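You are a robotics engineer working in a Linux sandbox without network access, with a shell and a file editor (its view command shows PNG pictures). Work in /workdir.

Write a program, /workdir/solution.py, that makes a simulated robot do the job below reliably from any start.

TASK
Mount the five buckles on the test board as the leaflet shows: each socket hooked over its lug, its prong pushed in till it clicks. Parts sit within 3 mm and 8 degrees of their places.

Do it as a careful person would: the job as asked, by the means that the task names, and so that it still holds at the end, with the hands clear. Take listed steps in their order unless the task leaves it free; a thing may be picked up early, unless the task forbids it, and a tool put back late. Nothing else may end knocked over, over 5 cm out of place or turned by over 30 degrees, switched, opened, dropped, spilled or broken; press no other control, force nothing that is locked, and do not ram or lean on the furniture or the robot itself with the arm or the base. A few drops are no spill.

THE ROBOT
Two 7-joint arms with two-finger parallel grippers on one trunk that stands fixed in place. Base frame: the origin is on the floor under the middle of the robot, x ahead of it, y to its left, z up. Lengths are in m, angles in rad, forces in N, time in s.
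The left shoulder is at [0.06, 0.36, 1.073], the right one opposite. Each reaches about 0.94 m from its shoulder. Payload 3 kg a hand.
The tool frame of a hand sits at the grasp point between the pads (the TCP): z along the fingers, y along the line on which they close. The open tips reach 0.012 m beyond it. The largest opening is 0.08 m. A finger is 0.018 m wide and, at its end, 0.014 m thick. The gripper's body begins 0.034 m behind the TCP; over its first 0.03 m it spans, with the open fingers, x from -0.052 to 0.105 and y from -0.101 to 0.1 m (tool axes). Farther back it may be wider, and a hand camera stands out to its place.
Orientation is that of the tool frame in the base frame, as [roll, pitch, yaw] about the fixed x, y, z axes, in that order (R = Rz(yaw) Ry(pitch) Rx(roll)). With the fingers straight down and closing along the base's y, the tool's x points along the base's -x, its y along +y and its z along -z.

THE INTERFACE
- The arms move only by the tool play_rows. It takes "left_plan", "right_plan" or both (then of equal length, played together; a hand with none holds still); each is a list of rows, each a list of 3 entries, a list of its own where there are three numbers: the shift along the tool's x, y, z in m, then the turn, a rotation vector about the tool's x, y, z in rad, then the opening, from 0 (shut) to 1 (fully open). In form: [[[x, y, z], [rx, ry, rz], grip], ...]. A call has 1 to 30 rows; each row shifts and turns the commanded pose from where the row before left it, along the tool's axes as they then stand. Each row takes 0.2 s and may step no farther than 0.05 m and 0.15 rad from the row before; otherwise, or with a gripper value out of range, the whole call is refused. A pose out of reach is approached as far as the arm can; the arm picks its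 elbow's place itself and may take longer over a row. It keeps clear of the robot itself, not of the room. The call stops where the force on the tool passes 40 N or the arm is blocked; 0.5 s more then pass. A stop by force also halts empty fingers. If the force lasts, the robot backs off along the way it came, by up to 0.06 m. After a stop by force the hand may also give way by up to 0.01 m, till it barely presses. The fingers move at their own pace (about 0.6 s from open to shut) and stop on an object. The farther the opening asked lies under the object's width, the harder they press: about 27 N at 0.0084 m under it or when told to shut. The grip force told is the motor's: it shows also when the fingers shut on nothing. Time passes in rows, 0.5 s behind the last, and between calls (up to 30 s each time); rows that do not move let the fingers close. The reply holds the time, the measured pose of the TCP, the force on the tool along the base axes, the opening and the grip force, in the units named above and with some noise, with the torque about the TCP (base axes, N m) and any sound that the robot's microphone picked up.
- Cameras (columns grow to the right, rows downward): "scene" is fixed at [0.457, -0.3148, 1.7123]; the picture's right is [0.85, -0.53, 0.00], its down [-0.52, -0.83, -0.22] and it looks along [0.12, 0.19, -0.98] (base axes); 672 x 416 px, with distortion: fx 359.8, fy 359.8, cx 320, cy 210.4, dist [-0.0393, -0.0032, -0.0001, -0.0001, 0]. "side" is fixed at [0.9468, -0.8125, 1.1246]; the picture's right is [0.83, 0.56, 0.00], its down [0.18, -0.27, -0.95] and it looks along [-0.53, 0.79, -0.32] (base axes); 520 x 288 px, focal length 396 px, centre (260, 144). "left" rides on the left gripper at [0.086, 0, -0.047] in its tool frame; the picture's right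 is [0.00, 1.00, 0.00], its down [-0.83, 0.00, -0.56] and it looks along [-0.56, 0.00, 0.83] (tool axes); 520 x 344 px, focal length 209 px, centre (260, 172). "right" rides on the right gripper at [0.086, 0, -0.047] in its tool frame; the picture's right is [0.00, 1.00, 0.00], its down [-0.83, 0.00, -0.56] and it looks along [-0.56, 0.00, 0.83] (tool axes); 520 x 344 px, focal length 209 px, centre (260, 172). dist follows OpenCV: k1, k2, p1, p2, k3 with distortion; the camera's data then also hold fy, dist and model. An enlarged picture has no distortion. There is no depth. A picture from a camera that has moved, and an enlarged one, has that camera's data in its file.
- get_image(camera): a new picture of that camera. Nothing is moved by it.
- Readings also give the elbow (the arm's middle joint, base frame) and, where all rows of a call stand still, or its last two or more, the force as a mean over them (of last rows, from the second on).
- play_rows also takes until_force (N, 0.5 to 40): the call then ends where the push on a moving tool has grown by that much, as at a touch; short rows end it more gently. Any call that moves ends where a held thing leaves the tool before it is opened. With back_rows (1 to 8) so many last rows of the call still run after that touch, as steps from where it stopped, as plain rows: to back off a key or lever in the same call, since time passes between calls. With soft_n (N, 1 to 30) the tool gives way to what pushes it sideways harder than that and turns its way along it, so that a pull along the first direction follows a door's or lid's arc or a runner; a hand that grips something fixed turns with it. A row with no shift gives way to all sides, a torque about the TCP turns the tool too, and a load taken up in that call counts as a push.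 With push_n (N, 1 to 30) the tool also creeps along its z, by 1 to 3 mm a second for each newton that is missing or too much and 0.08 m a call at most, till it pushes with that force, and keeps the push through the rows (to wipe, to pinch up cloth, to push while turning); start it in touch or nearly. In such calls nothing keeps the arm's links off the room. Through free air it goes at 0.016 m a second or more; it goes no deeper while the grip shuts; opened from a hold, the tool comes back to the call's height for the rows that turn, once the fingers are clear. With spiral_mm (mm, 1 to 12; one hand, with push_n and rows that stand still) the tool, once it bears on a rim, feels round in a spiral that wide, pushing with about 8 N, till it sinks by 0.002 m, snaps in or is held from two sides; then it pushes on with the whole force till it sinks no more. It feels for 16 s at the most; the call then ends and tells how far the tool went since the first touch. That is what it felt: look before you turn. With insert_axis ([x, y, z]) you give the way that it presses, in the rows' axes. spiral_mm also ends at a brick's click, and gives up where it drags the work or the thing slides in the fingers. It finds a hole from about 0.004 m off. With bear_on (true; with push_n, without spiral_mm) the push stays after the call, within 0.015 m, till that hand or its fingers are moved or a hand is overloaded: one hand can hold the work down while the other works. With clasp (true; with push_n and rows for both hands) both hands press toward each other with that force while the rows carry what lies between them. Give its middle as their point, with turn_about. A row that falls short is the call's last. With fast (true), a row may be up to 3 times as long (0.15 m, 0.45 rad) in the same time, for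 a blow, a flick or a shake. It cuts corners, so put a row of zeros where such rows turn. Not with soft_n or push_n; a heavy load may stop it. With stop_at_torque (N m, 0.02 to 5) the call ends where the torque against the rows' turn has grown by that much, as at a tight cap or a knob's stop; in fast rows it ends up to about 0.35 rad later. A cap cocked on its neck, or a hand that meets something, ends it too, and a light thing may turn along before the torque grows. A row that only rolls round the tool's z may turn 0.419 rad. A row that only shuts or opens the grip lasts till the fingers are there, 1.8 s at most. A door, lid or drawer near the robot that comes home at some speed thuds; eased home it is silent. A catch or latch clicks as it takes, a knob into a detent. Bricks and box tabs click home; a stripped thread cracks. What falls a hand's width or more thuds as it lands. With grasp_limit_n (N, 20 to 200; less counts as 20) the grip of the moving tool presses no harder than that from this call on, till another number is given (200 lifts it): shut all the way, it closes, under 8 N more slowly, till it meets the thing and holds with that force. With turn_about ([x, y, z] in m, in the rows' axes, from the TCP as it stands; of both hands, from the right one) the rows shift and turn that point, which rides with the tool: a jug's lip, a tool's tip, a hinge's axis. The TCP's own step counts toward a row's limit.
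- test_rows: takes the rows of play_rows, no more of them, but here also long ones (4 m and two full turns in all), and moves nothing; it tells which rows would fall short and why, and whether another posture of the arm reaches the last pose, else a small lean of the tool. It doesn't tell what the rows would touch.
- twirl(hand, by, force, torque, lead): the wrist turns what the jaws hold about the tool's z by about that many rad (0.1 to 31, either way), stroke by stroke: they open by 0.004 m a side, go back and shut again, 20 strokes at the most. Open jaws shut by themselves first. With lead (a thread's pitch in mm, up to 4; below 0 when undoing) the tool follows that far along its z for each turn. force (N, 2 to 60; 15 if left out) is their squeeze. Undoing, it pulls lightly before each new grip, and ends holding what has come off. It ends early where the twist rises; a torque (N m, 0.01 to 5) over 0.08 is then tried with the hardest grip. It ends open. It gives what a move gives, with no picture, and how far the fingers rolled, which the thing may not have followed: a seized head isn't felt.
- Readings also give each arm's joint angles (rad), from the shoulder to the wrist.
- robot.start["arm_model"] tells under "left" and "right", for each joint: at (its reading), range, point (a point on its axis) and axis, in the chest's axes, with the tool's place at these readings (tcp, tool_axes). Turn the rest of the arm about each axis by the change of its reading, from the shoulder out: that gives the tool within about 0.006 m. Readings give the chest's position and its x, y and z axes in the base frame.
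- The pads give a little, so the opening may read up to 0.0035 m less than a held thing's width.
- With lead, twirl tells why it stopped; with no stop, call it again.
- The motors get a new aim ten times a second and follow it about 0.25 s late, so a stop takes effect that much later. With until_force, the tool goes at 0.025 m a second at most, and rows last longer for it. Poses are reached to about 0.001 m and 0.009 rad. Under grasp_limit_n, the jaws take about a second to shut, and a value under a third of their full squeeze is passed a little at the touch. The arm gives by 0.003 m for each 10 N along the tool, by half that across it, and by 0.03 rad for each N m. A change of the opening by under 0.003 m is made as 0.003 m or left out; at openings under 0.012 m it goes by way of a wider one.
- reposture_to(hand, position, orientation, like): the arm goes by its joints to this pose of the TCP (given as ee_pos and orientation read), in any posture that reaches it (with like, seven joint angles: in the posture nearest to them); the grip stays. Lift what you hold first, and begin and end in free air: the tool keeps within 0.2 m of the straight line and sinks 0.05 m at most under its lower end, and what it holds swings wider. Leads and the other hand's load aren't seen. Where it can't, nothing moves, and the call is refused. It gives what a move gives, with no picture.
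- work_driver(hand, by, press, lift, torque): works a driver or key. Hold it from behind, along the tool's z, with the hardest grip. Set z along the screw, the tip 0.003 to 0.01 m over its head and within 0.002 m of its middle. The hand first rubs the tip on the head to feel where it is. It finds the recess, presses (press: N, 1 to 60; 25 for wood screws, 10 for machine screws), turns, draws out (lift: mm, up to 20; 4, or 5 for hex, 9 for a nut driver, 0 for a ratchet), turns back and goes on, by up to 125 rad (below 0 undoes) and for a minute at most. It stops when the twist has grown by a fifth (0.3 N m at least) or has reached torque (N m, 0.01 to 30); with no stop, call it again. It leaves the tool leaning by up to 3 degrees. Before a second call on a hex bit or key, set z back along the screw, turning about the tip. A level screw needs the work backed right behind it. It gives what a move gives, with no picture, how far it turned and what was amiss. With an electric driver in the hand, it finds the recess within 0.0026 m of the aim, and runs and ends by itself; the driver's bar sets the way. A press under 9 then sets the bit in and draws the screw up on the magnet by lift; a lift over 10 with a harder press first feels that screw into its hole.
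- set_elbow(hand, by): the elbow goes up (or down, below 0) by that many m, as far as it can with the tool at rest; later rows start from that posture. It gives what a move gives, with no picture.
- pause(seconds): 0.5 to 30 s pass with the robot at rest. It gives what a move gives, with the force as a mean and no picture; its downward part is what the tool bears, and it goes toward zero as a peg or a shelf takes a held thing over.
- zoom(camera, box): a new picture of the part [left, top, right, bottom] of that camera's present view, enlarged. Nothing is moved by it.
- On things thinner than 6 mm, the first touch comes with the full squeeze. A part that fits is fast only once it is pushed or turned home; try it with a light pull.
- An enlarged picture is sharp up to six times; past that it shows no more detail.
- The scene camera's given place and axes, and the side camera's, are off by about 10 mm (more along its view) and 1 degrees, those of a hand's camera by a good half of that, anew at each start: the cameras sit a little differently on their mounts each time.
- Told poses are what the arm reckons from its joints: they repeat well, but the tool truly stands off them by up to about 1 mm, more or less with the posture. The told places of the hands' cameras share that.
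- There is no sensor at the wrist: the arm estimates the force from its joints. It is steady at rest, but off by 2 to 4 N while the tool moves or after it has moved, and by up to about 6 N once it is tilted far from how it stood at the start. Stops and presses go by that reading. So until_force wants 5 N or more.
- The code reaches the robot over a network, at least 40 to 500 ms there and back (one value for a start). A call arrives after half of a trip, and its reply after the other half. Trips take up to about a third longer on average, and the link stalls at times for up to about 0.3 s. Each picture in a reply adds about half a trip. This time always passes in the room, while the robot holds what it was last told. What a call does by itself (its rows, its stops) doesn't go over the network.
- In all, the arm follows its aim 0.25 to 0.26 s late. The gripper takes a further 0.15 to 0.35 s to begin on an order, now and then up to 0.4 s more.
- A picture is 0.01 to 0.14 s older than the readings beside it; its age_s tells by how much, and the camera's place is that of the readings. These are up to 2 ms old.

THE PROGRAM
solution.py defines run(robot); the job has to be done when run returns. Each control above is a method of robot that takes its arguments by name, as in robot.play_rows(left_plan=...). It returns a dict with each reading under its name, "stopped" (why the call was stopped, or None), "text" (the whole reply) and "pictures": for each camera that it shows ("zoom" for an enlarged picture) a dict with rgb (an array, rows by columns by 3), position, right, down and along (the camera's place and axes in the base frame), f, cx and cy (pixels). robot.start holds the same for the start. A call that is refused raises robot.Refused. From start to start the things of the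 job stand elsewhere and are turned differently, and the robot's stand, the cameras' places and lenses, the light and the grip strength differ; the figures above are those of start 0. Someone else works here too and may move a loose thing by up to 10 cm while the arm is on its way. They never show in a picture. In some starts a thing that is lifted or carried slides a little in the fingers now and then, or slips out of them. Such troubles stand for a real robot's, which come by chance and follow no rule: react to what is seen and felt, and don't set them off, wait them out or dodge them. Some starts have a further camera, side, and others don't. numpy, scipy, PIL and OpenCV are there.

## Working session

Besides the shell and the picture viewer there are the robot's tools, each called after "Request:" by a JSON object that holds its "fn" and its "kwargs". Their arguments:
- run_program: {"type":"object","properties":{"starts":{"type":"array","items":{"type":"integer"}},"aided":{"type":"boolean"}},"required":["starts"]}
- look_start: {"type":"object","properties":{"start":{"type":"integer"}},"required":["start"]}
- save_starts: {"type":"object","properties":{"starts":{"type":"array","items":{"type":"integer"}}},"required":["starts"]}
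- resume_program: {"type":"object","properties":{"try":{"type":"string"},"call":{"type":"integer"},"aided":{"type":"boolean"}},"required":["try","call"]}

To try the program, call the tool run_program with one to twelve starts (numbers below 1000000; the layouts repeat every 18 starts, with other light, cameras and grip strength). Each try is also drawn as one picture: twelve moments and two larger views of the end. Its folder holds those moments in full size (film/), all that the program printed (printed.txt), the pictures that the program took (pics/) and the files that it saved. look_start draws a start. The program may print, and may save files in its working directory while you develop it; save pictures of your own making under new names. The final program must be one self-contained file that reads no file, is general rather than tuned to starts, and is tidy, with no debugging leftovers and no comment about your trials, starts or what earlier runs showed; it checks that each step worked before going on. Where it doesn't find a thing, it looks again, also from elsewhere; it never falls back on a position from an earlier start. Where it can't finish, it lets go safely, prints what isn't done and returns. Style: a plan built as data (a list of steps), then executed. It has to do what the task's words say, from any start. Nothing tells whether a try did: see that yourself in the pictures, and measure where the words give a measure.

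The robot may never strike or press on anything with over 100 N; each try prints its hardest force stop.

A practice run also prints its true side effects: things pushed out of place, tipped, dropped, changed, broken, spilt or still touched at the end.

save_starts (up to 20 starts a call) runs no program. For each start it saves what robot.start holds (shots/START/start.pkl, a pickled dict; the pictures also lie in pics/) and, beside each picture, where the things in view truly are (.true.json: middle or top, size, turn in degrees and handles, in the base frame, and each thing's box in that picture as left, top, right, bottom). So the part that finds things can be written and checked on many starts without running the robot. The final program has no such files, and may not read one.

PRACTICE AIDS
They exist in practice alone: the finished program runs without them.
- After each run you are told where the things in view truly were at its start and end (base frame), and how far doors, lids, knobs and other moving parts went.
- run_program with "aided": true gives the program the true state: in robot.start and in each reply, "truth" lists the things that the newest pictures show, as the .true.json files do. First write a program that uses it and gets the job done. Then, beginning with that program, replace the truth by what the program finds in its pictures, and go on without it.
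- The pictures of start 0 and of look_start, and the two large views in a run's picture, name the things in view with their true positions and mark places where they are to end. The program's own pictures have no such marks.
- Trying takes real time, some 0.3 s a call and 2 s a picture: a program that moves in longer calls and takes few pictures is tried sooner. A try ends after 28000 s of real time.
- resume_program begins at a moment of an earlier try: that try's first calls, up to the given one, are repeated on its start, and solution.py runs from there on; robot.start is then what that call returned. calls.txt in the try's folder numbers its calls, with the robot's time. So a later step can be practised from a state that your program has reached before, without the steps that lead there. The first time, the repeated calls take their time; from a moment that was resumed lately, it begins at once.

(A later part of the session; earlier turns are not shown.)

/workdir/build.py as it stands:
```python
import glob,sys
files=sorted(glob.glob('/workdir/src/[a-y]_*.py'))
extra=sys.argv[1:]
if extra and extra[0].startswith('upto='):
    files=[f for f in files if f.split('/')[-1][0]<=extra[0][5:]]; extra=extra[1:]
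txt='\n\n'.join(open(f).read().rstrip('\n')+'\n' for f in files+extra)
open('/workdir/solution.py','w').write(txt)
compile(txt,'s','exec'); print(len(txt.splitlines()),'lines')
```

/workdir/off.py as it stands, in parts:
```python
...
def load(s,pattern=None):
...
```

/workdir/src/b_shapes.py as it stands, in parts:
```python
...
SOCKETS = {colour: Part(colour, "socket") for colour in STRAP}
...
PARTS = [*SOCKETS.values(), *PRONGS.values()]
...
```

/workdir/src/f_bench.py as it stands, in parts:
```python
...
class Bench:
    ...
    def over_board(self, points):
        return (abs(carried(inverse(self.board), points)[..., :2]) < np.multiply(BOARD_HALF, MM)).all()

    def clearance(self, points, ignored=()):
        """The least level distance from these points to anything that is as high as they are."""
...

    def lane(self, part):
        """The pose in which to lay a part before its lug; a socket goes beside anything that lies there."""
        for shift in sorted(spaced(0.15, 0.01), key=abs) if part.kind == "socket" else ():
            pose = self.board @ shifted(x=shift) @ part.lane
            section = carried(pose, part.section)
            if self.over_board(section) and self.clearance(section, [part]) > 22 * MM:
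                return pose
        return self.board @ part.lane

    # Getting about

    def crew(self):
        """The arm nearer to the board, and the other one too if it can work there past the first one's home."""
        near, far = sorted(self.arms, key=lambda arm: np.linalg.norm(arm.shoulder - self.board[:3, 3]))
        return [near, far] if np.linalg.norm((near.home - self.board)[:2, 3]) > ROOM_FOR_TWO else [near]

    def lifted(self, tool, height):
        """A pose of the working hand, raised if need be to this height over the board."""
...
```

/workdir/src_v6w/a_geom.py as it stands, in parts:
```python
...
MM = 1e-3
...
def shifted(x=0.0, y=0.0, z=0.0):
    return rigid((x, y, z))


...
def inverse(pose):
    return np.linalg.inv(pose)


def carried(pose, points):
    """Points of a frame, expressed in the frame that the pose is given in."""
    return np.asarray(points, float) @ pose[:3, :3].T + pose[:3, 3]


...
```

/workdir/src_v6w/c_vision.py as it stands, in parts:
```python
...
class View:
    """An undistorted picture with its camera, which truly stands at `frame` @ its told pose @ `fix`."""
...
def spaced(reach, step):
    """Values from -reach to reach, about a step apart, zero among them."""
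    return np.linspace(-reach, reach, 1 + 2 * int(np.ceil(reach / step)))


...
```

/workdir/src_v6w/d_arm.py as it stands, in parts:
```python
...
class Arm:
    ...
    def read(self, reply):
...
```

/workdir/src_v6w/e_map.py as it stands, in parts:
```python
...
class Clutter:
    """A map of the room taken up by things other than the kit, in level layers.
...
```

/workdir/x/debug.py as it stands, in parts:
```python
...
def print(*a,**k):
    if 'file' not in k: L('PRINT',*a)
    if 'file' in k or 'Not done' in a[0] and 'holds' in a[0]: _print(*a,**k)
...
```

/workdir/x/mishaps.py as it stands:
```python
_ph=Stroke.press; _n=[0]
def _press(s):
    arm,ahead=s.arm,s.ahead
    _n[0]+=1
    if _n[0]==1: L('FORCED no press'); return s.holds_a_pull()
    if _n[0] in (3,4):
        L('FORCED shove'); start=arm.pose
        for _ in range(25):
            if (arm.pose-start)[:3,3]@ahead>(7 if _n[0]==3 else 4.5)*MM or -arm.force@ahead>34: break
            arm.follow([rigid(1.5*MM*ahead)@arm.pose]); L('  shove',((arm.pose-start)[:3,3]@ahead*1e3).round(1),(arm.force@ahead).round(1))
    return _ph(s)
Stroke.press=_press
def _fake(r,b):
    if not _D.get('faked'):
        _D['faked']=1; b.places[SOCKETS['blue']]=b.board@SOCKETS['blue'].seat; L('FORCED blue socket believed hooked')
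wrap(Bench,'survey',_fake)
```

View /workdir/runs/056_start1025/film.png

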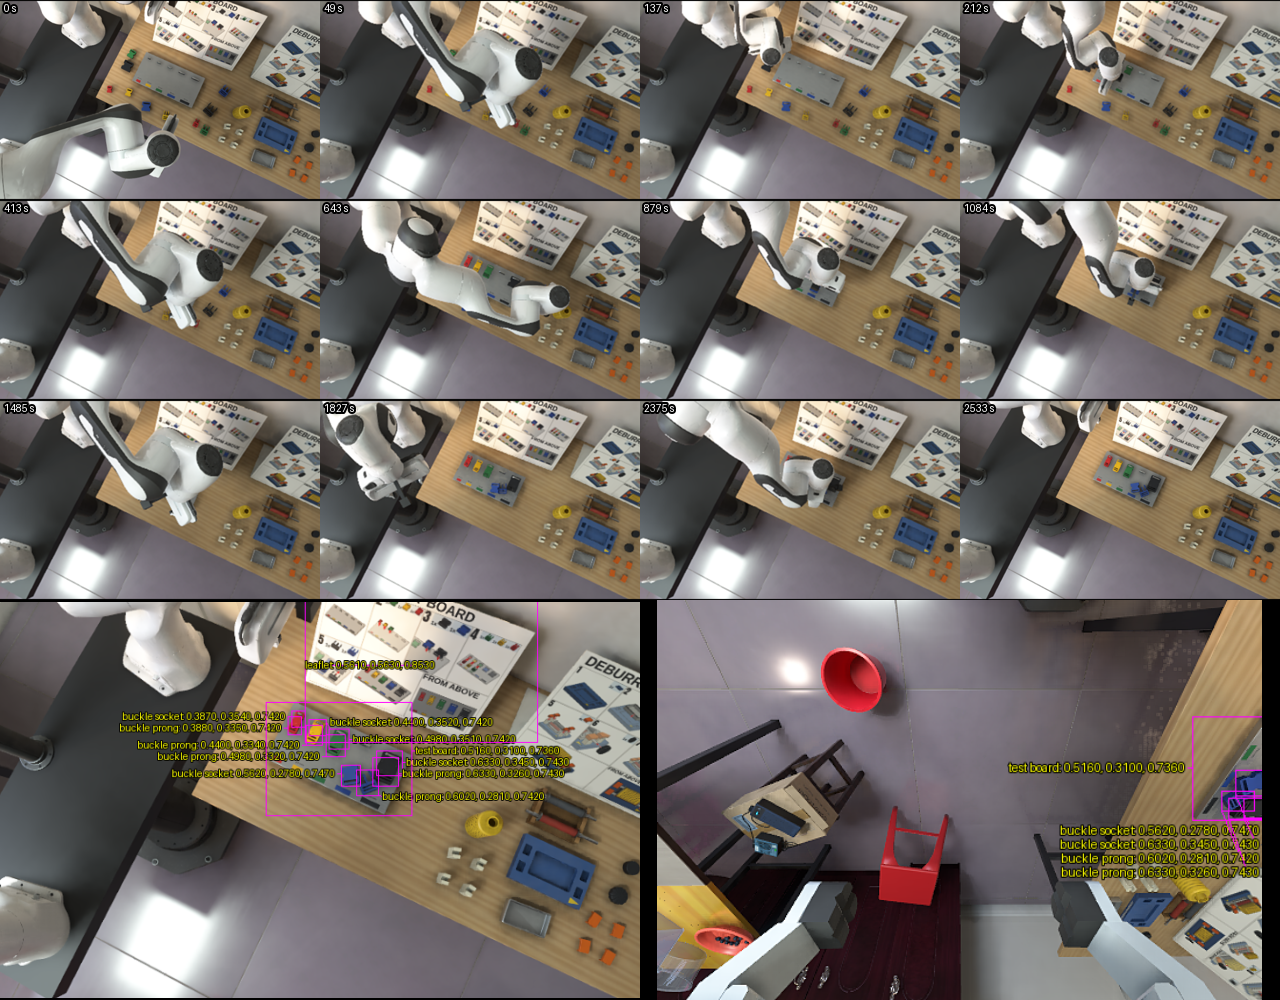

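```bash
cd /workdir && cat runs/056_start1025/printed.txt | head -60; ls runs/056_start1025 | grep -v -e fit -e ov_; sed -n 470,640p runs/056_start1025/log.txt | cut -c1-200
```

```text
calls.txt
film
film.png
log.txt
map1.pkl
map10.pkl
map11.pkl
map12.pkl
map13.pkl
map14.pkl
map15.pkl
map16.pkl
map17.pkl
map18.pkl
map19.pkl
map2.pkl
map20.pkl
map21.pkl
map22.pkl
map23.pkl
map24.pkl
map3.pkl
map4.pkl
map5.pkl
map6.pkl
map7.pkl
map8.pkl
map9.pkl
pics
printed.txt
solution.py
 739.9 #503   lying blue prong moved [-0.2, -0.6, 0.0, 0.0, -0.0, -0.1] at [267.3, 60.5, -16.0, 0.0, -0.0, -15.1] 0.93 ov 107
 741.4 #504       Q l [ 0.017  0.993 -0.042  1.375  0.049  0.773 -0.309] elbow [0.37  0.358 1.176] aside -0.006 twist 29 slack 0.073 err 1.0 0.2
 743.2 #505    lower left 0.1 off [-0. -0.] F [-0.8  0.2 -0.1] False
 744.7 #506    jaws 0.0 -> 45.5
 746.3 #507    route left [(269, 64, 48), (269, 64, 48), (46, -36, 48), (46, -36, 48)]
 749.3 #508       Q l [ 0.257  0.454 -0.072  2.337  0.093  0.353  0.093] elbow [0.267 0.312 1.321] aside -0.012 twist 54 slack 0.210 err 0.5 0.3
 750.3 #510   held blue prong [0.2, -0.9, 0.0, -0.1, -0.1, 0.0] 0.90 ov 108
 751.6 #511       Q l [ 0.267  0.452 -0.08   2.339  0.082  0.358  0.103] elbow [0.266 0.311 1.321] aside -0.012 twist 54 slack 0.210 err 1.0 0.3
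 754.0 #512    lower left -0.4 off [0.2 0.4] F [-0.4  0.5 -1.6] False
 756.2 #513    lower left 2.3 off [0.5 0.5] F [-0.1 -0.2  0.9] True
 757.6 #514    jaws 54.5 -> 54.6
 760.1 #516       Q l [ 0.298  0.342 -0.119  2.353  0.084  0.459  0.098] elbow [0.238 0.316 1.343] aside -0.013 twist 54 slack 0.206 err 0.7 0.1
 760.1 #517   lying blue prong moved [-0.1, -0.0, 0.0, 0.0, -0.0, 0.2] at [44.9, -36.5, 0.0, 0.0, -0.0, 0.2] 0.98 ov 109
 760.1 #517 STEP ('blue prong', 'push it in till it clicks', 0)
 760.1 #517   GRIP blue prong ('left', 'hold', [0.0, -13.0, 15.5, 0.0, 0.0, 0.0], 'jaws 49', 'slack 219', False) 0.0s
 760.1 #517    route left [(46, -35, 91), (46, -35, 91), (45, -50, 91), (45, -50, 91)]
 764.5 #518       Q l [ 0.611  0.368 -0.379  2.349  0.312  0.463  1.539] elbow [0.229 0.279 1.34 ] aside -0.047 twist 146 slack 0.205 err 0.4 0.4
 765.6 #520   lying blue prong moved [-0.6, 1.5, 0.0, -0.0, 0.0, 0.0] at [44.2, -35.1, 0.0, 0.0, -0.0, 0.3] 0.95 ov 110
 767.4 #521       Q l [ 0.545  0.52  -0.293  2.309  0.408  0.363  1.478] elbow [0.265 0.264 1.308] aside -0.054 twist 146 slack 0.214 err 0.9 0.4
 769.2 #522    lower left -0.4 off [-0.  -0.7] F [ 0.5 -1.4 -0.4] False
 770.8 #523    jaws 0.0 -> 39.6
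 776.3 #525    press [45.6, 3.1, 16.2] [-0.5 -1.3 -0.2]
 777.0 #526    press [45.1, 3.9, 16.3] [-0.3 -0.2 -0.6]
 777.8 #527    press [45.8, 5.2, 16.3] [-0.4 -1.  -1. ]
 778.6 #528    press [46.0, 7.1, 15.9] [-1.  -1.  -0.9]
 779.3 #529    press [45.2, 7.6, 16.0] [ 0.2 -4.1 -2.2]
 780.1 #530    press [45.2, 7.6, 16.0] [-0.8 -1.8 -2.1]
 782.5 #531    press [45.5, -0.6, 16.1] [-1.4  0.7 -1.2]
 782.5 #531    PULL False 0.7 -3.2
 785.6 #532 PRINT blue prong, push it in till it clicks: the blue prong did not click
 787.8 #534    lower left 19.0 off [ 0.  -0.1] F [ 0.   0.6 -0.2] True
 789.3 #535    jaws 48.6 -> 48.4
 791.7 #536 STEP ('blue socket', 'see that it is still on its lug', 0)
 791.7 #536 SURVEY
 795.7 #537       Q l [ 0.7    0.059 -0.415  2.053  0.339  1.178  1.026] elbow [0.153 0.325 1.384] aside -0.009 twist 118 slack 0.216 err 1.7 0.2
 796.7 #539 board now [516.6, 309.2, 735.0, -0.0, 0.0, -0.4]
 796.7 #540   anyhow blue prong [-40.9, -166.8, -16.0, -0.0, 0.0, -157.3] 0.24 ov 111
 796.7 #541   anyhow blue prong [46.5, -18.4, -0.0, -0.0, -0.0, -0.2] 0.95 ov 112
 800.4 #542       Q l [ 0.805 -0.492 -0.286  2.597  0.162  1.155  1.066] elbow [0.021 0.434 1.389] aside 0.048 twist 114 slack 0.132 err 0.5 0.1
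 804.4 #545       Q l [ 0.098 -1.08  -0.536  2.883 -0.178  1.401  1.243] elbow [-0.18   0.426  1.284] aside 0.172 twist 106 slack 0.042 err 0.4 0.2
 808.3 #548       Q l [ 0.557 -0.154 -0.665  2.257  0.22   1.136  1.077] elbow [0.101 0.395 1.395] aside 0.028 twist 117 slack 0.232 err 1.3 0.5
 809.8 #549       UNWIND [ 0.557 -0.154 -0.665  2.257  0.22   1.136  1.077] -> [ 0.134 -0.124 -0.257  2.253  0.284  1.152  1.025] moved 0.2
 813.6 #552       Q l [ 0.021  0.688 -0.227  1.133  0.436  1.475  1.115] elbow [0.323 0.373 1.266] aside -0.021 twist 120 slack 0.041 err 1.3 0.3
 817.4 #555       Q l [ 0.264  0.654 -0.106  1.173  0.36   1.438  1.145] elbow [0.311 0.301 1.274] aside -0.011 twist 120 slack 0.045 err 0.3 0.2
 818.4 #557 survey missing []
 818.4 #557 STEP ('blue socket', 'see that it is still on its lug', 1)
 818.4 #557    route left [(236, -141, 314), (236, -141, 314), (45, 9, 314), (45, 9, 314)]
 823.4 #558       Q l [ 0.363  0.333 -0.246  2.367 -0.208  0.482  1.88 ] elbow [0.234 0.315 1.346] aside -0.017 twist 140 slack 0.201 err 0.4 0.2
 823.4 #559   lying blue socket moved [-5.0, 3.9, -0.0, -0.0, 0.0, 1.1] at [40.0, 20.7, -0.0, -0.0, 0.0, 1.1] 0.15 ov 113
 823.4 #559 PRINT blue socket, see that it is still on its lug: the blue socket is not where it was
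 825.6 #561 STEP ('blue socket', 'lay it where the jaws have room', 0)
 825.6 #561 SURVEY
 829.4 #562       Q l [ 0.464  0.051 -0.178  2.054  0.323  1.18   1.028] elbow [0.153 0.33  1.385] aside -0.004 twist 118 slack 0.216 err 1.0 0.2
 830.4 #564 board now [516.6, 309.2, 735.0, -0.0, 0.0, -0.4]
 830.4 #565   anyhow blue socket [-33.1, -190.3, -16.0, 0.0, 0.0, 19.8] 0.83 ov 114
 830.4 #565   anyhow blue prong [-41.3, -166.6, -16.0, -0.0, 0.0, -157.3] 0.22 ov 115
 830.4 #566   anyhow blue prong [46.1, -18.2, -0.0, -0.0, -0.0, -0.2] 0.95 ov 116
 834.6 #567       Q l [ 0.613 -0.469 -0.106  2.592  0.255  1.176  0.99 ] elbow [0.008 0.407 1.392] aside 0.018 twist 115 slack 0.133 err 0.4 0.3
 838.5 #570       Q l [-0.045 -1.023 -0.41   2.889 -0.066  1.384  1.117] elbow [-0.172  0.382  1.302] aside 0.130 twist 106 slack 0.041 err 0.6 0.2
 842.3 #573       Q l [ 0.305 -0.131 -0.422  2.258  0.26   1.14   1.051] elbow [0.102 0.382 1.396] aside 0.015 twist 117 slack 0.231 err 0.8 0.1
 846.1 #576       Q l [ 0.127  0.709 -0.401  1.129  0.543  1.499  1.068] elbow [0.325 0.358 1.264] aside -0.036 twist 120 slack 0.042 err 1.0 0.1
 849.7 #579       Q l [ 0.374  0.665 -0.274  1.173  0.461  1.457  1.107] elbow [0.308 0.287 1.273] aside -0.025 twist 121 slack 0.047 err 1.0 0.2
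 850.8 #581 survey missing []
 850.8 #581 STEP ('blue socket', 'lay it where the jaws have room', 1)
 850.8 #581   GRIP blue socket ('left', 'hold', [0.0, 32.8, 15.5, 0.0, 0.0, 180.0], 'jaws 49', 'slack 176', False) 0.0s
 850.8 #581    route left [(236, -141, 314), (236, -141, 314), (-44, -159, 314), (-44, -159, 314)]
 857.9 #582       Q l [ 0.656  0.288 -0.162  2.517  0.148  0.347 -0.873] elbow [0.201 0.268 1.353] aside -0.018 twist 1 slack 0.158 err 2.3 0.4
 859.0 #584   lying blue socket moved [-0.8, -1.2, -0.0, 0.0, -0.0, 0.1] at [-33.4, -191.6, -16.0, 0.0, 0.0, 19.9] 0.97 ov 117
 860.5 #585       Q l [ 0.613  0.468 -0.099  2.468  0.199  0.215 -0.904] elbow [0.241 0.243 1.318] aside -0.021 twist 2 slack 0.172 err 0.3 0.3
 862.5 #586    lower left -0.0 off [ 0.  -0.2] F [-1.3  0.4  0.9] False
 864.0 #587    jaws 0.0 -> 39.6
 865.6 #588    route left [(-45, -161, 48), (-45, -161, 48), (45, -23, 48), (45, -23, 48)]
 868.0 #589       Q l [ 0.244  0.45  -0.084  2.346  0.115  0.349 -1.513] elbow [0.267 0.316 1.322] aside -0.014 twist -37 slack 0.208 err 0.6 0.2
 869.0 #591   held blue socket [-0.1, 0.6, 0.1, 0.3, -0.4, 0.1] 0.87 ov 118
 870.2 #592       Q l [ 0.244  0.449 -0.082  2.346  0.115  0.349 -1.511] elbow [0.267 0.315 1.322] aside -0.015 twist -37 slack 0.208 err 0.1 0.3
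 872.6 #593    lower left 7.0 off [0.4 0.1] F [-1.  -0.5  1.1] True
 874.3 #594    jaws 48.6 -> 48.6
 876.9 #596       Q l [ 0.236  0.304 -0.086  2.363  0.082  0.487 -1.501] elbow [0.23  0.327 1.35 ] aside -0.009 twist -37 slack 0.203 err 0.8 0.3
 876.9 #597   lying blue socket moved [2.0, -8.2, -0.0, -0.0, 0.0, -0.7] at [47.0, -63.5, -0.0, -0.0, 0.0, -0.7] 0.38 ov 119
 876.9 #597 PRINT blue socket, lay it where the jaws have room: the blue socket is not where it was
 879.1 #599 STEP ('blue socket', 'get it to lie flat', 0)
 879.1 #599 SURVEY
 884.6 #600       Q l [ 0.607 -0.386 -0.068  2.637 -0.168  0.585 -2.8  ] elbow [0.028 0.389 1.397] aside 0.008 twist -123 slack 0.120 err 0.9 0.4
 885.7 #602 board now [516.6, 309.2, 735.0, -0.0, 0.0, -0.4]
 885.7 #603   anyhow blue socket [46.7, -48.7, 0.0, 0.0, -0.0, -0.2] 0.60 ov 120
 885.7 #603   anyhow blue prong [44.0, -16.5, 0.0, 0.0, 0.0, -179.3] 0.18 ov 121
 889.1 #604       Q l [ 0.853 -0.712  0.026  2.875 -0.094  0.677 -2.847] elbow [-0.036  0.467  1.366] aside -0.009 twist -123 slack 0.045 err 1.2 0.4
 892.9 #607       Q l [ 0.3   -0.73  -0.134  2.883 -0.278  0.7   -2.646] elbow [-0.08   0.415  1.363] aside 0.024 twist -119 slack 0.041 err 2.1 0.4
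 895.3 #610       Q l [ 0.323 -0.606 -0.175  2.794 -0.283  0.663 -2.709] elbow [-0.043  0.409  1.379] aside 0.029 twist -123 slack 0.069 err 0.7 0.5
 899.3 #613       Q l [ 0.33   0.257 -0.274  1.899  0.009  0.682 -2.95 ] elbow [0.216 0.33  1.359] aside -0.017 twist -124 slack 0.175 err 1.1 0.5
 902.9 #616       Q l [ 0.463  0.393 -0.091  1.686 -0.042  0.759 -2.908] elbow [0.239 0.279 1.334] aside -0.007 twist -124 slack 0.129 err 1.1 0.4
 905.8 #619       Q l [ 0.307  0.602 -0.103  1.243  0.045  1.213 -2.969] elbow [0.298 0.294 1.287] aside -0.009 twist -124 slack 0.053 err 1.1 0.1
 909.2 #622       Q l [ 0.403 -0.059 -0.093  2.175 -0.023  0.937 -2.927] elbow [0.121 0.342 1.393] aside 0.001 twist -124 slack 0.244 err 1.4 0.4
 912.2 #625       Q l [ 0.26  -0.133 -0.218  2.253 -0.061  0.932 -2.89 ] elbow [0.101 0.368 1.397] aside 0.010 twist -123 slack 0.234 err 1.4 0.2
 915.8 #628       Q l [ 0.243 -0.946 -0.162  2.875 -0.18   1.127 -2.754] elbow [-0.14   0.423  1.324] aside 0.048 twist -122 slack 0.045 err 0.9 0.1
 918.9 #631       Q l [ 0.574 -0.934 -0.014  2.876 -0.037  1.112 -2.88 ] elbow [-0.111  0.472  1.327] aside 0.004 twist -122 slack 0.045 err 1.2 0.1
 920.0 #633 survey missing ['blue prong']
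 920.0 #633 STEP ('blue socket', 'hook it over its lug', 0)
 920.0 #633   GRIP blue socket ('left', 'hold', [0.0, 32.8, 15.5, 0.0, 0.0, 0.0], 'jaws 49', 'slack 216', False) 0.0s
 920.0 #633    route left [(-210, -100, 331), (-210, -100, 331), (47, -16, 331), (47, -16, 331)]
 932.7 #635       Q l [-0.438  0.394  0.525  2.351 -0.438  0.48   2.007] elbow [0.247 0.402 1.337] aside 0.066 twist 142 slack 0.202 err 0.8 0.4
 933.8 #637   lying blue socket moved [1.4, 0.6, 0.0, 0.0, 0.0, -0.2] at [48.1, -48.2, 0.0, 0.0, -0.0, -0.4] 0.56 ov 122
 935.3 #638       Q l [-0.202  0.513  0.279  2.316 -0.38   0.353  1.955] elbow [0.284 0.383 1.309] aside 0.051 twist 142 slack 0.212 err 0.9 0.4
 937.2 #639    lower left -0.4 off [-0.  -0.2] F [-1.   0.6 -0.6] False
 938.8 #640    jaws 0.0 -> 40.0
 940.2 #641    route left [(48, -15, 47), (48, -15, 47), (45, 50, 47), (45, 50, 47)]
 941.9 #642       Q l [-0.065  0.442  0.058  2.363 -0.087  0.337  1.639] elbow [0.269 0.369 1.324] aside 0.010 twist 135 slack 0.203 err 0.6 0.4
 943.0 #644   held blue socket [0.4, -4.4, 10.8, -5.1, -0.3, 0.2] 0.64 ov 123
 950.4 #648    lower left 11.9 off [0.1 0.1] F [0.2 0.4 0.4] True
 952.0 #649    lower left 11.9 off [-0.2 -0.3] F [-0.5 -0.7  2.9] True
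 954.8 #652   held blue socket [0.8, -2.2, 2.2, 4.8, -0.0, -0.2] 0.83 ov 124
 961.9 #656    lower left 12.4 off [-0. -0.] F [-1.1 -0.8  0.4] True
 963.8 #657    lower left 12.3 off [0.2 0. ] F [-1.5 -0.3  0.1] True
 966.4 #660   held blue socket [-0.2, -0.4, 0.2, -0.2, -0.0, -0.2] 0.91 ov 125
 972.1 #664    lower left 17.2 off [ 0.9 -0.4] F [ 0.  -1.2  0.2] True
 974.5 #667   held blue socket [-0.1, 0.4, -0.3, 0.2, -0.1, -0.1] 0.83 ov 126
 980.6 #671    lower left 15.0 off [-0.8  0.1] F [-0.9  0.2 -0.3] True
 983.2 #674   held blue socket [0.0, -0.1, 0.2, -0.2, 0.0, -0.1] 0.92 ov 127
 990.2 #678    lower left 12.4 off [0.8 0.6] F [2.8 1.5 0.6] True
 992.0 #679    lower left 12.3 off [-0.   0.1] F [3.3 0.9 0. ] True
 994.7 #682   held blue socket [0.2, -0.2, 0.1, 0.0, 0.0, 0.0] 0.92 ov 128
1000.8 #686    lower left 17.2 off [ 0.8 -0.4] F [-1.7 -0.5  0.2] True
1003.2 #689   held blue socket [-0.2, -0.3, 0.2, -0.1, -0.0, 0.0] 0.91 ov 129
1009.5 #693    lower left 17.5 off [ 1.2 -0.4] F [-2.   0.9 -0.4] True
1011.8 #695    route left [(45, 53, 47), (45, 53, 47), (45, -22, 47), (45, -22, 47)]
1013.6 #696       Q l [ 0.12   0.45   0.021  2.346 -0.042  0.349  1.733] elbow [0.27  0.333 1.322] aside 0.004 twist 142 slack 0.208 err 0.6 0.5
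1014.6 #698   held blue socket [0.1, -4.3, 11.1, -5.2, -0.2, -0.0] 0.63 ov 130
1015.9 #699       Q l [ 0.244  0.471 -0.094  2.33  -0.148  0.365  1.861] elbow [0.272 0.315 1.317] aside -0.007 twist 142 slack 0.212 err 0.3 0.2
1018.0 #700    lower left 13.9 off [0.4 0.5] F [-1.4  1.2  0.3] True
1019.5 #701    jaws 49.0 -> 49.1
1022.0 #703       Q l [ 0.34   0.314 -0.169  2.356 -0.089  0.497  1.827] elbow [0.229 0.315 1.349] aside -0.012 twist 144 slack 0.205 err 0.5 0.0
1022.0 #704   lying blue socket moved [4.8, 4.3, 0.0, 0.0, -0.0, 3.9] at [49.8, -50.9, 0.0, 0.0, -0.0, 3.9] 0.49 ov 131
1022.0 #704 PRINT blue socket, hook it over its lug: the blue socket is not where it was
1024.2 #706 STEP ('blue socket', 'get it to lie flat', 1)
1024.2 #706 SURVEY
1028.0 #707       Q l [ 0.415  0.044 -0.127  2.063  0.325  1.171  1.03 ] elbow [0.152 0.331 1.385] aside -0.003 twist 118 slack 0.218 err 1.7 0.4
1029.0 #709 board now [516.6, 309.2, 735.0, -0.0, 0.0, -0.4]
1029.0 #710   anyhow blue socket [52.6, -51.9, 0.0, 0.0, -0.0, 4.3] 0.63 ov 132
1029.0 #710   anyhow blue prong [51.0, -27.5, 0.0, -0.0, 0.0, -175.9] 0.26 ov 133
1032.4 #711       Q l [ 0.499 -0.471 -0.002  2.588  0.295  1.192  0.942] elbow [-0.001  0.394  1.392] aside 0.002 twist 114 slack 0.133 err 1.6 0.3
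1033.5 #714   anyhow blue prong [58.7, -8.6, -0.0, 0.0, -0.0, 4.0] 0.27 ov 134
1037.1 #715       Q l [-0.11  -1.002 -0.346  2.889 -0.016  1.386  1.073] elbow [-0.166  0.363  1.309] aside 0.110 twist 106 slack 0.041 err 1.4 0.3
1038.2 #718   anyhow blue prong [59.7, -40.5, 0.0, 0.0, 0.0, -175.0] 0.19 ov 135
1038.2 #719   anyhow blue prong [59.0, -17.3, 0.0, 0.0, -0.0, 4.7] 0.25 ov 136
1042.2 #720       Q l [ 0.195 -0.129 -0.316  2.26   0.274  1.14   1.037] elbow [0.101 0.378 1.396] aside 0.012 twist 117 slack 0.230 err 1.0 0.3
1046.0 #723       Q l [ 0.079  0.698 -0.319  1.126  0.492  1.491  1.089] elbow [0.324 0.365 1.265] aside -0.029 twist 120 slack 0.041 err 0.6 0.3
1049.8 #726       Q l [ 0.323  0.663 -0.197  1.166  0.414  1.452  1.127] elbow [0.31  0.293 1.272] aside -0.019 twist 120 slack 0.045 err 1.2 0.2
1052.6 #729       Q l [ 0.288  0.667 -0.305  1.134  0.274  1.403  1.176] elbow [0.314 0.311 1.273] aside -0.026 twist 119 slack 0.041 err 1.1 0.1
1055.4 #732       Q l [ 0.407  0.307 -0.312  1.682  0.188  1.201  1.157] elbow [0.227 0.316 1.35 ] aside -0.022 twist 118 slack 0.129 err 1.2 0.3
1058.8 #735       Q l [ 0.243  0.244 -0.431  1.782  0.204  1.175  1.134] elbow [0.213 0.358 1.361] aside -0.026 twist 118 slack 0.150 err 0.3 0.2
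1062.8 #738       Q l [ 0.173 -0.689 -0.414  2.67  -0.197  1.15   1.328] elbow [-0.075  0.417  1.365] aside 0.092 twist 111 slack 0.109 err 1.0 0.3
1066.2 #741       Q l [ 0.501 -0.501 -0.236  2.569 -0.035  1.096  1.213] elbow [-0.002  0.416  1.389] aside 0.040 twist 113 slack 0.142 err 0.4 0.1
1067.3 #743   anyhow blue prong [52.7, -18.6, 0.0, 0.0, -0.0, 0.7] 0.86 ov 137
1067.3 #743   anyhow blue prong [58.8, -11.7, 20.0, 5.8, 89.9, -5.8] 0.24 ov 138
1067.3 #743   anyhow blue prong [64.6, -34.9, 23.0, 34.0, -107.2, -107.2] 0.23 ov 139
1067.3 #743   anyhow blue prong [47.3, -16.2, 29.3, -69.4, 69.1, -69.1] 0.31 ov 140
1067.3 #743   anyhow blue prong [61.9, -37.9, 0.0, 0.0, 0.0, -168.8] 0.19 ov 141
1067.3 #743   anyhow blue prong [55.7, -52.3, 20.0, 65.2, 71.8, -65.2] 0.17 ov 142
1067.3 #743   anyhow blue prong [61.6, -60.1, 23.1, 41.4, 101.2, 101.2] 0.10 ov 143
1067.3 #743   anyhow blue prong [45.4, -33.4, 29.3, -71.1, 66.4, -66.4] 0.25 ov 144
1067.3 #743   anyhow blue prong [52.1, -18.5, 0.0, 0.0, -0.0, 0.8] 0.82 ov 145
1067.3 #743   anyhow blue prong [29.1, -11.3, 20.0, 4.7, 89.9, -4.7] 0.15 ov 146
1067.3 #743   anyhow blue prong [30.4, -7.4, 23.0, 64.2, 76.7, 76.7] 0.17 ov 147
1067.3 #743   anyhow blue prong [46.2, -3.7, 29.3, -70.2, -67.9, 67.9] 0.19 ov 148
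1067.3 #743 survey missing ['blue prong']
1067.3 #743 STEP ('blue socket', 'hook it over its lug', 1)
1067.3 #743   GRIP blue socket ('left', 'hold', [0.0, 32.8, 15.5, 0.0, 0.0, 0.0], 'jaws 49', 'slack 219', False) 0.0s
1067.3 #743    route left [(-91, -56, 330), (-91, -56, 330), (50, -19, 330), (50, -19, 330)]
1078.4 #744       Q l [ 0.361  0.349 -0.208  2.351  0.152  0.461  1.667] elbow [0.238 0.311 1.342] aside -0.024 twist 147 slack 0.206 err 1.1 0.5
1079.4 #746   lying blue socket moved [-0.2, -0.1, 0.0, 0.0, 0.0, -0.4] at [52.5, -52.0, 0.0, 0.0, -0.0, 3.8] 0.54 ov 149
1080.9 #747       Q l [ 0.316  0.501 -0.147  2.316  0.225  0.339  1.607] elbow [0.276 0.302 1.311] aside -0.028 twist 147 slack 0.215 err 0.6 0.3
```

```bash
cd /workdir && python3 - <<'E'
p='src/f_bench.py'
s=open(p).read()
old=s[s.index('    def lane(self, part):'):s.index('    # Getting about')]
new='''    def lane(self, part):
        """The pose in which to lay a part before its lug; a socket goes beside anything that lies there."""
        def room(pose):
            section = carried(pose, part.section)
            return min(self.clearance(section, [part]), 15 * MM) if self.over_board(section) else -1.0

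        shifts = sorted(spaced(0.25, 0.01), key=abs) if part.kind == "socket" else [0.0]
        return max((self.board @ shifted(x=shift) @ part.lane for shift in shifts), key=room)

'''
s=s.replace(old,new)
open(p,'w').write(s)
E
cat t35.py; sed -n 1,60p x/debug.py
```

```text
import glob,pickle,sys
for f in sorted(glob.glob('src/[a-g]_*.py')): exec(open(f).read())
def mk(d):
    v=View.__new__(View); v.__dict__.update(d); v.rgb=v.rgb.astype(np.float32); return v
p=SOCKETS['red']; print(p.section.min(0),p.section.max(0),p.shape.corners.min(0),p.shape.corners.max(0),len(p.section))
for run in sorted(sum((glob.glob('runs/%s_*'%a) for a in sys.argv[1:]),[])):
    m=pickle.load(open(f'{run}/map1.pkl','rb'))
    b=Bench.__new__(Bench); b.board=m['board']; b.places={p:m['places'][p.name] for p in PARTS if p.name in m['places']}
    b.clutter=Clutter(b.board,[mk(v) for v in m['views']],m['kit'])
    out=[]
    for c in ("green", "yellow", "red", "black", "blue"):
        s=SOCKETS[c]; lane=b.lane(s); out.append((round((inverse(b.board@s.lane)@lane)[0,3]*1e3),round(b.clearance(carried(b.board@s.lane,s.section),[s])*1e3)))
        b.places[s]=b.board@s.seat
    print(run,out)
import pickle,time,traceback
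np.set_printoptions(precision=3,suppress=True,linewidth=200)
def show(T): return np.r_[T[:3,3]*1e3,turn_of(T)/DEG].round(1).tolist()
_D=dict(n=0,t=0,bench=None,calls=0); _log=open('log.txt','w')
def L(*a): print('%6.1f #%d'%(_D['t'],_D['calls']),*a,file=_log,flush=True)
def dump(view,items,tag,zoom=1):
    if _D['n']>1200: return 0
    im=cv2.resize((255*(view.rgb.clip(0,255)/255)**.75).astype(np.uint8),None,fx=zoom,fy=zoom,interpolation=cv2.INTER_CUBIC)
    for k,(shape,pose) in enumerate(items):
        q=view.project(carried(pose,shape.points)); ok=view.shows(q)&shape.visible_from(carried(inverse(pose),view.camera[:3,3]))
        for p in q[ok]: cv2.circle(im,tuple(np.round((p+.5)*zoom-.5).astype(int).tolist()),0,[(0,255,255),(255,0,255),(255,255,255)][k%3],-1)
    _D['n']+=1; cv2.putText(im,'%d %s'%(_D['n'],tag),(5,20),0,.6,(255,255,0),2)
    cv2.imwrite('ov_%03d.jpg'%_D['n'],im[...,::-1]); return _D['n']
def inb(p): return show(inverse(_D['bench'].board)@p)
def name_of(shape): return next((p.name for p in PARTS if p.shape is shape),'buckle')
def wrap(owner,name,after=None,before=None):
    f=owner[name] if isinstance(owner,dict) else getattr(owner,name)
    def g(*a,**k):
        if before: before(*a,**k)
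        t=time.time(); r=f(*a,**k); _D['dt']=time.time()-t
        if after: after(r,*a,**k)
        return r
    if isinstance(owner,dict): owner[name]=g
    else: setattr(owner,name,g)
G=globals(); _keep=[]
def keep(tag,view,shape,guess,r): 
    if r.support<.75 and _D['n']<500:
        d=dict(view.__dict__); d['rgb']=d['rgb'].astype(np.uint8); pickle.dump((tag,d,name_of(shape),guess,r.pose,r.support,_D['n']),open('fit%03d.pkl'%_D['n'],'wb'))
def _read(r,arm,reply):
    _D['t']=reply.get('time',0); arm.q=np.array(reply[arm.side+'_joint angles']); arm.elb=np.array(reply[arm.side+'_elbow'])
    if reply.get('heard'): L('   HEARD',reply['heard'])
    if reply.get('stopped') and 'as much as was asked' not in reply['stopped']: L('   STOP',reply['stopped'][:200])
wrap(Arm,'read',_read)
wrap(Bench,'__init__',lambda r,b,robot:_D.update(bench=b))
wrap(Bench,'calibrate',lambda r,b:L('cal',b.arm.side,show(b.board),'fix',show(b.arm.fix),'frame',show(b.arm.frame)))
wrap(G,'calibrate',lambda r,v:L('cal support',r and round(float(r[2]),2)))
_in=[0]
def _any(r,shape,view,spot,rest=None): _in[0]=0; L('  anyhow',name_of(shape),inb(r.pose),'%.2f'%r.support,'ov',dump(view,[(shape,r.pose)],name_of(shape)+' %.2f'%r.support)); keep('any',view,shape,spot,r)
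wrap(G,'fit_anyhow',_any,lambda *a:_in.__setitem__(0,1))
def _ly(r,shape,view,guess,*a):
    if not _in[0]: L('  lying',name_of(shape),'moved',show(inverse(guess)@r.pose),'at',inb(r.pose),'%.2f'%r.support,'ov',dump(view,[(shape,r.pose)],name_of(shape)+' %.2f'%r.support)); keep('lying',view,shape,guess,r)
wrap(G,'fit_lying',_ly)
def _h(r,shape,view,tool,held): L('  held',name_of(shape),show(inverse(tool@held)@r.pose),'%.2f'%r.support,'ov',dump(view,[(shape,r.pose)],'held %.2f'%r.support)); keep('held',view,shape,(tool,held),r)
wrap(G,'fit_held',_h)
def _cl(r,c,board,views,kit):
    _D['maps']=_D.get('maps',0)+1
    if _D['maps']<25: pickle.dump(dict(board=board,views=[dict(v.__dict__,rgb=v.rgb.astype(np.uint8)) for v in views],kit=kit,places={p.name:q for p,q in _D['bench'].places.items()}),open('map%d.pkl'%_D['maps'],'wb'))
wrap(Clutter,'__init__',_cl)
wrap(Bench,'survey',lambda r,b:L('survey missing',[p.name for p in PARTS if p not in b.places]),lambda b:L('SURVEY'))
def _ap(tag):
    def f(r,bench,part,pose,mounting=None,spare=0):
        if not spare and not _D.get('quiet'): L(' ',tag,part.name,r and (r.arm.side,'hold',show(r.hold@inverse(tool_at((0,0,0)))),'jaws %.0f'%(r.jaws*1e3),'slack %.0f'%(r.arm.slack(pose@r.hold)*1e3),r.goal is not None and show(inverse(pose)@r.goal)),'%.1fs'%_D['dt'])
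    return f
wrap(G,'choose_grip',_ap('GRIP')); wrap(G,'choose_slide',_ap('SLIDE'))
wrap(Arm,'lower',lambda r,arm,t,step,force:L('   lower left %.1f'%(r*1e3),'off',((arm.pose-t)[:2,3]@_D['bench'].board[:2,:2]*1e3).round(1),'F',arm.force,bool(arm.stopped)))
wrap(Arm,'set_jaws',lambda r,arm,o:L('   jaws %.1f -> %.1f'%(o*1e3,arm.opening*1e3)))
def _fo(r,arm,poses,**k):
    if _D.get('press'): L('   press',inb(arm.pose)[:3],(arm.force@_D['bench'].board[:3,:3]).round(1))
wrap(Arm,'follow',_fo)
wrap(Stroke,'press',lambda *a:_D.update(press=0),lambda s:(_D.update(press=1),_fo(0,s.arm,0)))
```

```bash
cd /workdir && sed -i 's/return min(self.clearance(section, \[part\]), 15 \* MM)/return min(self.clearance(section, [part]), 22 * MM)/' src/f_bench.py && python3 t35.py 043 044 | cut -c1-150 && python3 - <<'E'
import glob,pickle
for f in sorted(glob.glob('/workdir/src/[a-g]_*.py')): exec(open(f).read())
def mk(d):
    v=View.__new__(View); v.__dict__.update(d); v.rgb=v.rgb.astype(np.float32); return v
import time
for k in range(1,7):
    m=pickle.load(open(f'/workdir/runs/056_start1025/map{k}.pkl','rb'))
    b=Bench.__new__(Bench); b.board=m['board']; b.places={p:m['places'][p.name] for p in PARTS if p.name in m['places']}
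    b.clutter=Clutter(b.board,[mk(v) for v in m['views']],m['kit'])
    s=SOCKETS['blue']; t=time.time(); lane=b.lane(s); print(k,(inverse(b.board)@lane)[:2,3]*1e3,b.clearance(carried(lane,s.section),[s]),time.time()-t)
E
python3 build.py x/debug.py x/mishaps.py
```

```text
[-0.0115  0.      0.005 ] [0.0115  0.03215 0.005  ] [-0.0115  0.      0.    ] [0.0115  0.03215 0.01085] 70
runs/043_start1017 [(0, 62), (0, 43), (0, 45), (0, 62), (0, 36)]
runs/043_start1018 [(0, 62), (0, 43), (0, 45), (0, 62), (0, 36)]
runs/043_start1019 [(0, 62), (0, 43), (0, 45), (0, 62), (0, 36)]
runs/043_start1020 [(0, 62), (0, 43), (0, 45), (0, 62), (0, 36)]
runs/043_start1021 [(0, 62), (0, 43), (0, 45), (0, 62), (0, 36)]
runs/043_start1022 [(0, 62), (0, 43), (0, 45), (0, 62), (0, 36)]
runs/043_start1023 [(0, 62), (0, 43), (0, 45), (0, 62), (0, 36)]
runs/043_start1024 [(0, 62), (0, 43), (0, 45), (0, 62), (0, 36)]
runs/043_start1025 [(0, 62), (0, 43), (0, 45), (0, 62), (0, 36)]
runs/043_start2000 [(0, 62), (0, 43), (0, 45), (0, 62), (0, 36)]
runs/043_start2001 [(0, 62), (0, 43), (0, 45), (0, 62), (0, 36)]
runs/043_start2002 [(0, 62), (0, 43), (0, 45), (0, 62), (0, 36)]
runs/044_start3001 [(0, 62), (0, 43), (0, 45), (0, 62), (0, 36)]
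runs/044_start3002 [(0, 62), (0, 43), (0, 45), (0, 62), (0, 36)]
runs/044_start3003 [(0, 62), (0, 43), (0, 45), (0, 62), (0, 36)]
runs/044_start3004 [(0, 62), (0, 43), (0, 45), (0, 62), (0, 36)]
runs/044_start3005 [(0, 62), (0, 43), (0, 45), (0, 62), (0, 36)]
runs/044_start3006 [(0, 62), (0, 43), (0, 45), (0, 62), (0, 36)]
runs/044_start3007 [(0, 62), (0, 43), (0, 45), (0, 62), (0, 36)]
runs/044_start3008 [(0, 62), (0, 43), (0, 45), (0, 62), (0, 36)]
runs/044_start3009 [(0, 62), (0, 43), (0, 45), (0, 62), (0, 36)]
runs/044_start3010 [(0, 62), (0, 43), (0, 45), (0, 62), (0, 36)]
runs/044_start3011 [(0, 62), (0, 43), (0, 45), (0, 62), (0, 36)]
runs/044_start3012 [(0, 62), (0, 43), (0, 45), (0, 62), (0, 36)]
1 [ 45.    -55.234] 0.06159999999999998 0.013591766357421875
2 [ 45.    -55.234] 0.06159999999999998 0.010151147842407227
3 [ 45.    -55.234] 0.025681190631345704 0.009232044219970703
4 [ 45.    -55.234] 0.02850845570426422 0.014744758605957031
5 [ 45.    -55.234] 0.027371667196283353 0.015505313873291016
6 [-135.     -55.234] 0.017505741744539345 0.015851736068725586
1899 lines
```

Request:
{"fn": "run_program", "kwargs": {"starts": [1025,1012]}}

```text
start 1025: the program ran to its end; ended at 934 s after 611 calls; force stops 0; side effects: none; picture: runs/057_start1025/film.png
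truly, at the start (base frame, m): buckle socket middle [0.276, 0.139, 0.726], turned 23.0 degrees; buckle socket middle [0.369, 0.166, 0.726], turned 8.0 degrees; buckle socket middle [0.294, 0.347, 0.726], turned -6.0 degrees; buckle socket middle [0.474, 0.14, 0.726], turned 20.0 degrees; buckle socket middle [0.303, 0.282, 0.727], turned -1.0 degrees; buckle prong middle [0.722, 0.171, 0.726], turned -1.0 degrees; buckle prong middle [0.577, 0.142, 0.726], turned 14.0 degrees; buckle prong middle [0.773, 0.159, 0.726], turned -3.0 degrees; buckle prong middle [0.784, 0.372, 0.726], turned -15.0 degrees; buckle prong middle [0.757, 0.258, 0.727], turned -17.0 degrees; light switch rocker middle [0.4, 0.684, 1.193], turned to 7.0 degrees (shut -7.0, open 7.0); leaflet middle [0.561, 0.563, 0.853], turned 3.0 degrees; bearing block middle [0.855, 0.15, 0.743], turned 6.0 degrees; test board middle [0.515, 0.305, 0.736], turned 0.0 degrees; bearing block middle [0.855, 0.215, 0.743], turned 14.0 degrees; bearing block middle [0.915, 0.15, 0.743], turned -9.0 degrees
truly, at the end (base frame, m): buckle socket middle [0.388, 0.355, 0.742], turned 1.0 degrees; buckle socket middle [0.44, 0.352, 0.742], turned 0.0 degrees; buckle socket middle [0.498, 0.35, 0.742], turned 1.0 degrees; buckle socket middle [0.561, 0.347, 0.742], turned 0.0 degrees; buckle socket middle [0.632, 0.344, 0.743], turned -1.0 degrees; buckle prong middle [0.388, 0.337, 0.742], turned 1.0 degrees; buckle prong middle [0.44, 0.334, 0.742], turned 0.0 degrees; buckle prong middle [0.498, 0.332, 0.742], turned 1.0 degrees; buckle prong middle [0.561, 0.328, 0.742], turned 0.0 degrees; buckle prong middle [0.632, 0.326, 0.743], turned -1.0 degrees; light switch rocker middle [0.4, 0.684, 1.193],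 turned to 7.0 degrees (shut -7.0, open 7.0); leaflet middle [0.561, 0.563, 0.853], turned 3.0 degrees; test board middle [0.515, 0.31, 0.736], turned -1.0 degrees
truly, parts that move: light switch rocker turns from -7 (shut) to 7 (open) degrees: 7 at the start, 7 to 7 on the way, 7 at the end; door lever turns from 0 (shut) to 40 (open) degrees: -0 at the start, -0 to -0 on the way, -0 at the end

start 1012: the program ran to its end; ended at 733 s after 518 calls; force stops 0; side effects: none; picture: runs/057_start1012/film.png
truly, at the start (base frame, m): buckle socket middle [0.433, 0.064, 0.726], turned -36.0 degrees; buckle socket middle [0.443, -0.034, 0.726], turned -52.0 degrees; buckle socket middle [0.527, 0.208, 0.726], turned -36.0 degrees; buckle socket middle [0.521, -0.07, 0.726], turned -30.0 degrees; buckle socket middle [0.474, 0.143, 0.727], turned -19.0 degrees; buckle prong middle [0.638, -0.246, 0.726], turned -64.0 degrees; buckle prong middle [0.557, -0.134, 0.726], turned -31.0 degrees; buckle prong middle [0.743, -0.237, 0.726], turned -8.0 degrees; buckle prong middle [0.866, -0.093, 0.726], turned -62.0 degrees; buckle prong middle [0.812, -0.165, 0.727], turned -36.0 degrees; door lever middle [0.609, 0.625, 1.021], turned to -0.0 degrees (shut 0.0, open 40.0); test board middle [0.651, -0.007, 0.736], turned -45.0 degrees; leaflet middle [0.814, 0.204, 0.853], turned -44.0 degrees; bearing block middle [0.781, -0.357, 0.743], turned -39.0 degrees; bearing block middle [0.827, -0.311, 0.743], turned -31.0 degrees; bearing block middle [0.824, -0.4, 0.743], turned -54.0 degrees
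truly, at the end (base frame, m): buckle socket middle [0.595, 0.118, 0.742], turned -45.0 degrees; buckle socket middle [0.631, 0.079, 0.742], turned -46.0 degrees; buckle socket middle [0.67, 0.037, 0.742], turned -45.0 degrees; buckle socket middle [0.713, -0.01, 0.742], turned -45.0 degrees; buckle socket middle [0.761, -0.062, 0.743], turned -46.0 degrees; buckle prong middle [0.582, 0.105, 0.742], turned -45.0 degrees; buckle prong middle [0.617, 0.066, 0.742], turned -46.0 degrees; buckle prong middle [0.656, 0.024, 0.742], turned -45.0 degrees; buckle prong middle [0.699, -0.023, 0.742], turned -45.0 degrees; buckle prong middle [0.748, -0.075, 0.743], turned -46.0 degrees; door lever middle [0.609, 0.625, 1.021], turned to -0.0 degrees (shut 0.0, open 40.0)
truly, parts that move: door lever turns from 0 (shut) to 40 (open) degrees: -0 at the start, -0 to -0 on the way, -0 at the end
```

```bash
cd /workdir && python3 build.py && awk 'length>120' solution.py | wc -l && grep -n -i -E "debug|pickle|open\(|imwrite|truth|start [0-9]|TODO" solution.py; python3 -m pyflakes solution.py 2>&1 | head; python3 - <<'E'
import ast,re
src=open('/workdir/solution.py').read()
t=ast.parse(src)
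names=set()
for n in ast.walk(t):
    if isinstance(n,(ast.FunctionDef,ast.ClassDef)): names.add(n.name)
for n in t.body:
    if isinstance(n,ast.Assign):
        for x in ast.walk(n.targets[0]):
            if isinstance(x,ast.Name): names.add(x.id)
    if isinstance(n,(ast.Import,ast.ImportFrom)):
        for a in n.names: names.add(a.asname or a.name)
print('unused:',[n for n in names if len(re.findall(r'\b'+re.escape(n)+r'\b',src))<2])
attrs=set(re.findall(r'self\.(\w+)',src))
print('unused attrs:',[a for a in attrs if len(re.findall(r'\.'+a+r'\b',src))<2 and 'def '+a not in src and not a.isupper()])
E
cp solution.py final_v7.py; rm -rf src_v7; cp -r src src_v7
```

```text
1779 lines
0
python3.13: No module named pyflakes
unused: []
unused attrs: []
```

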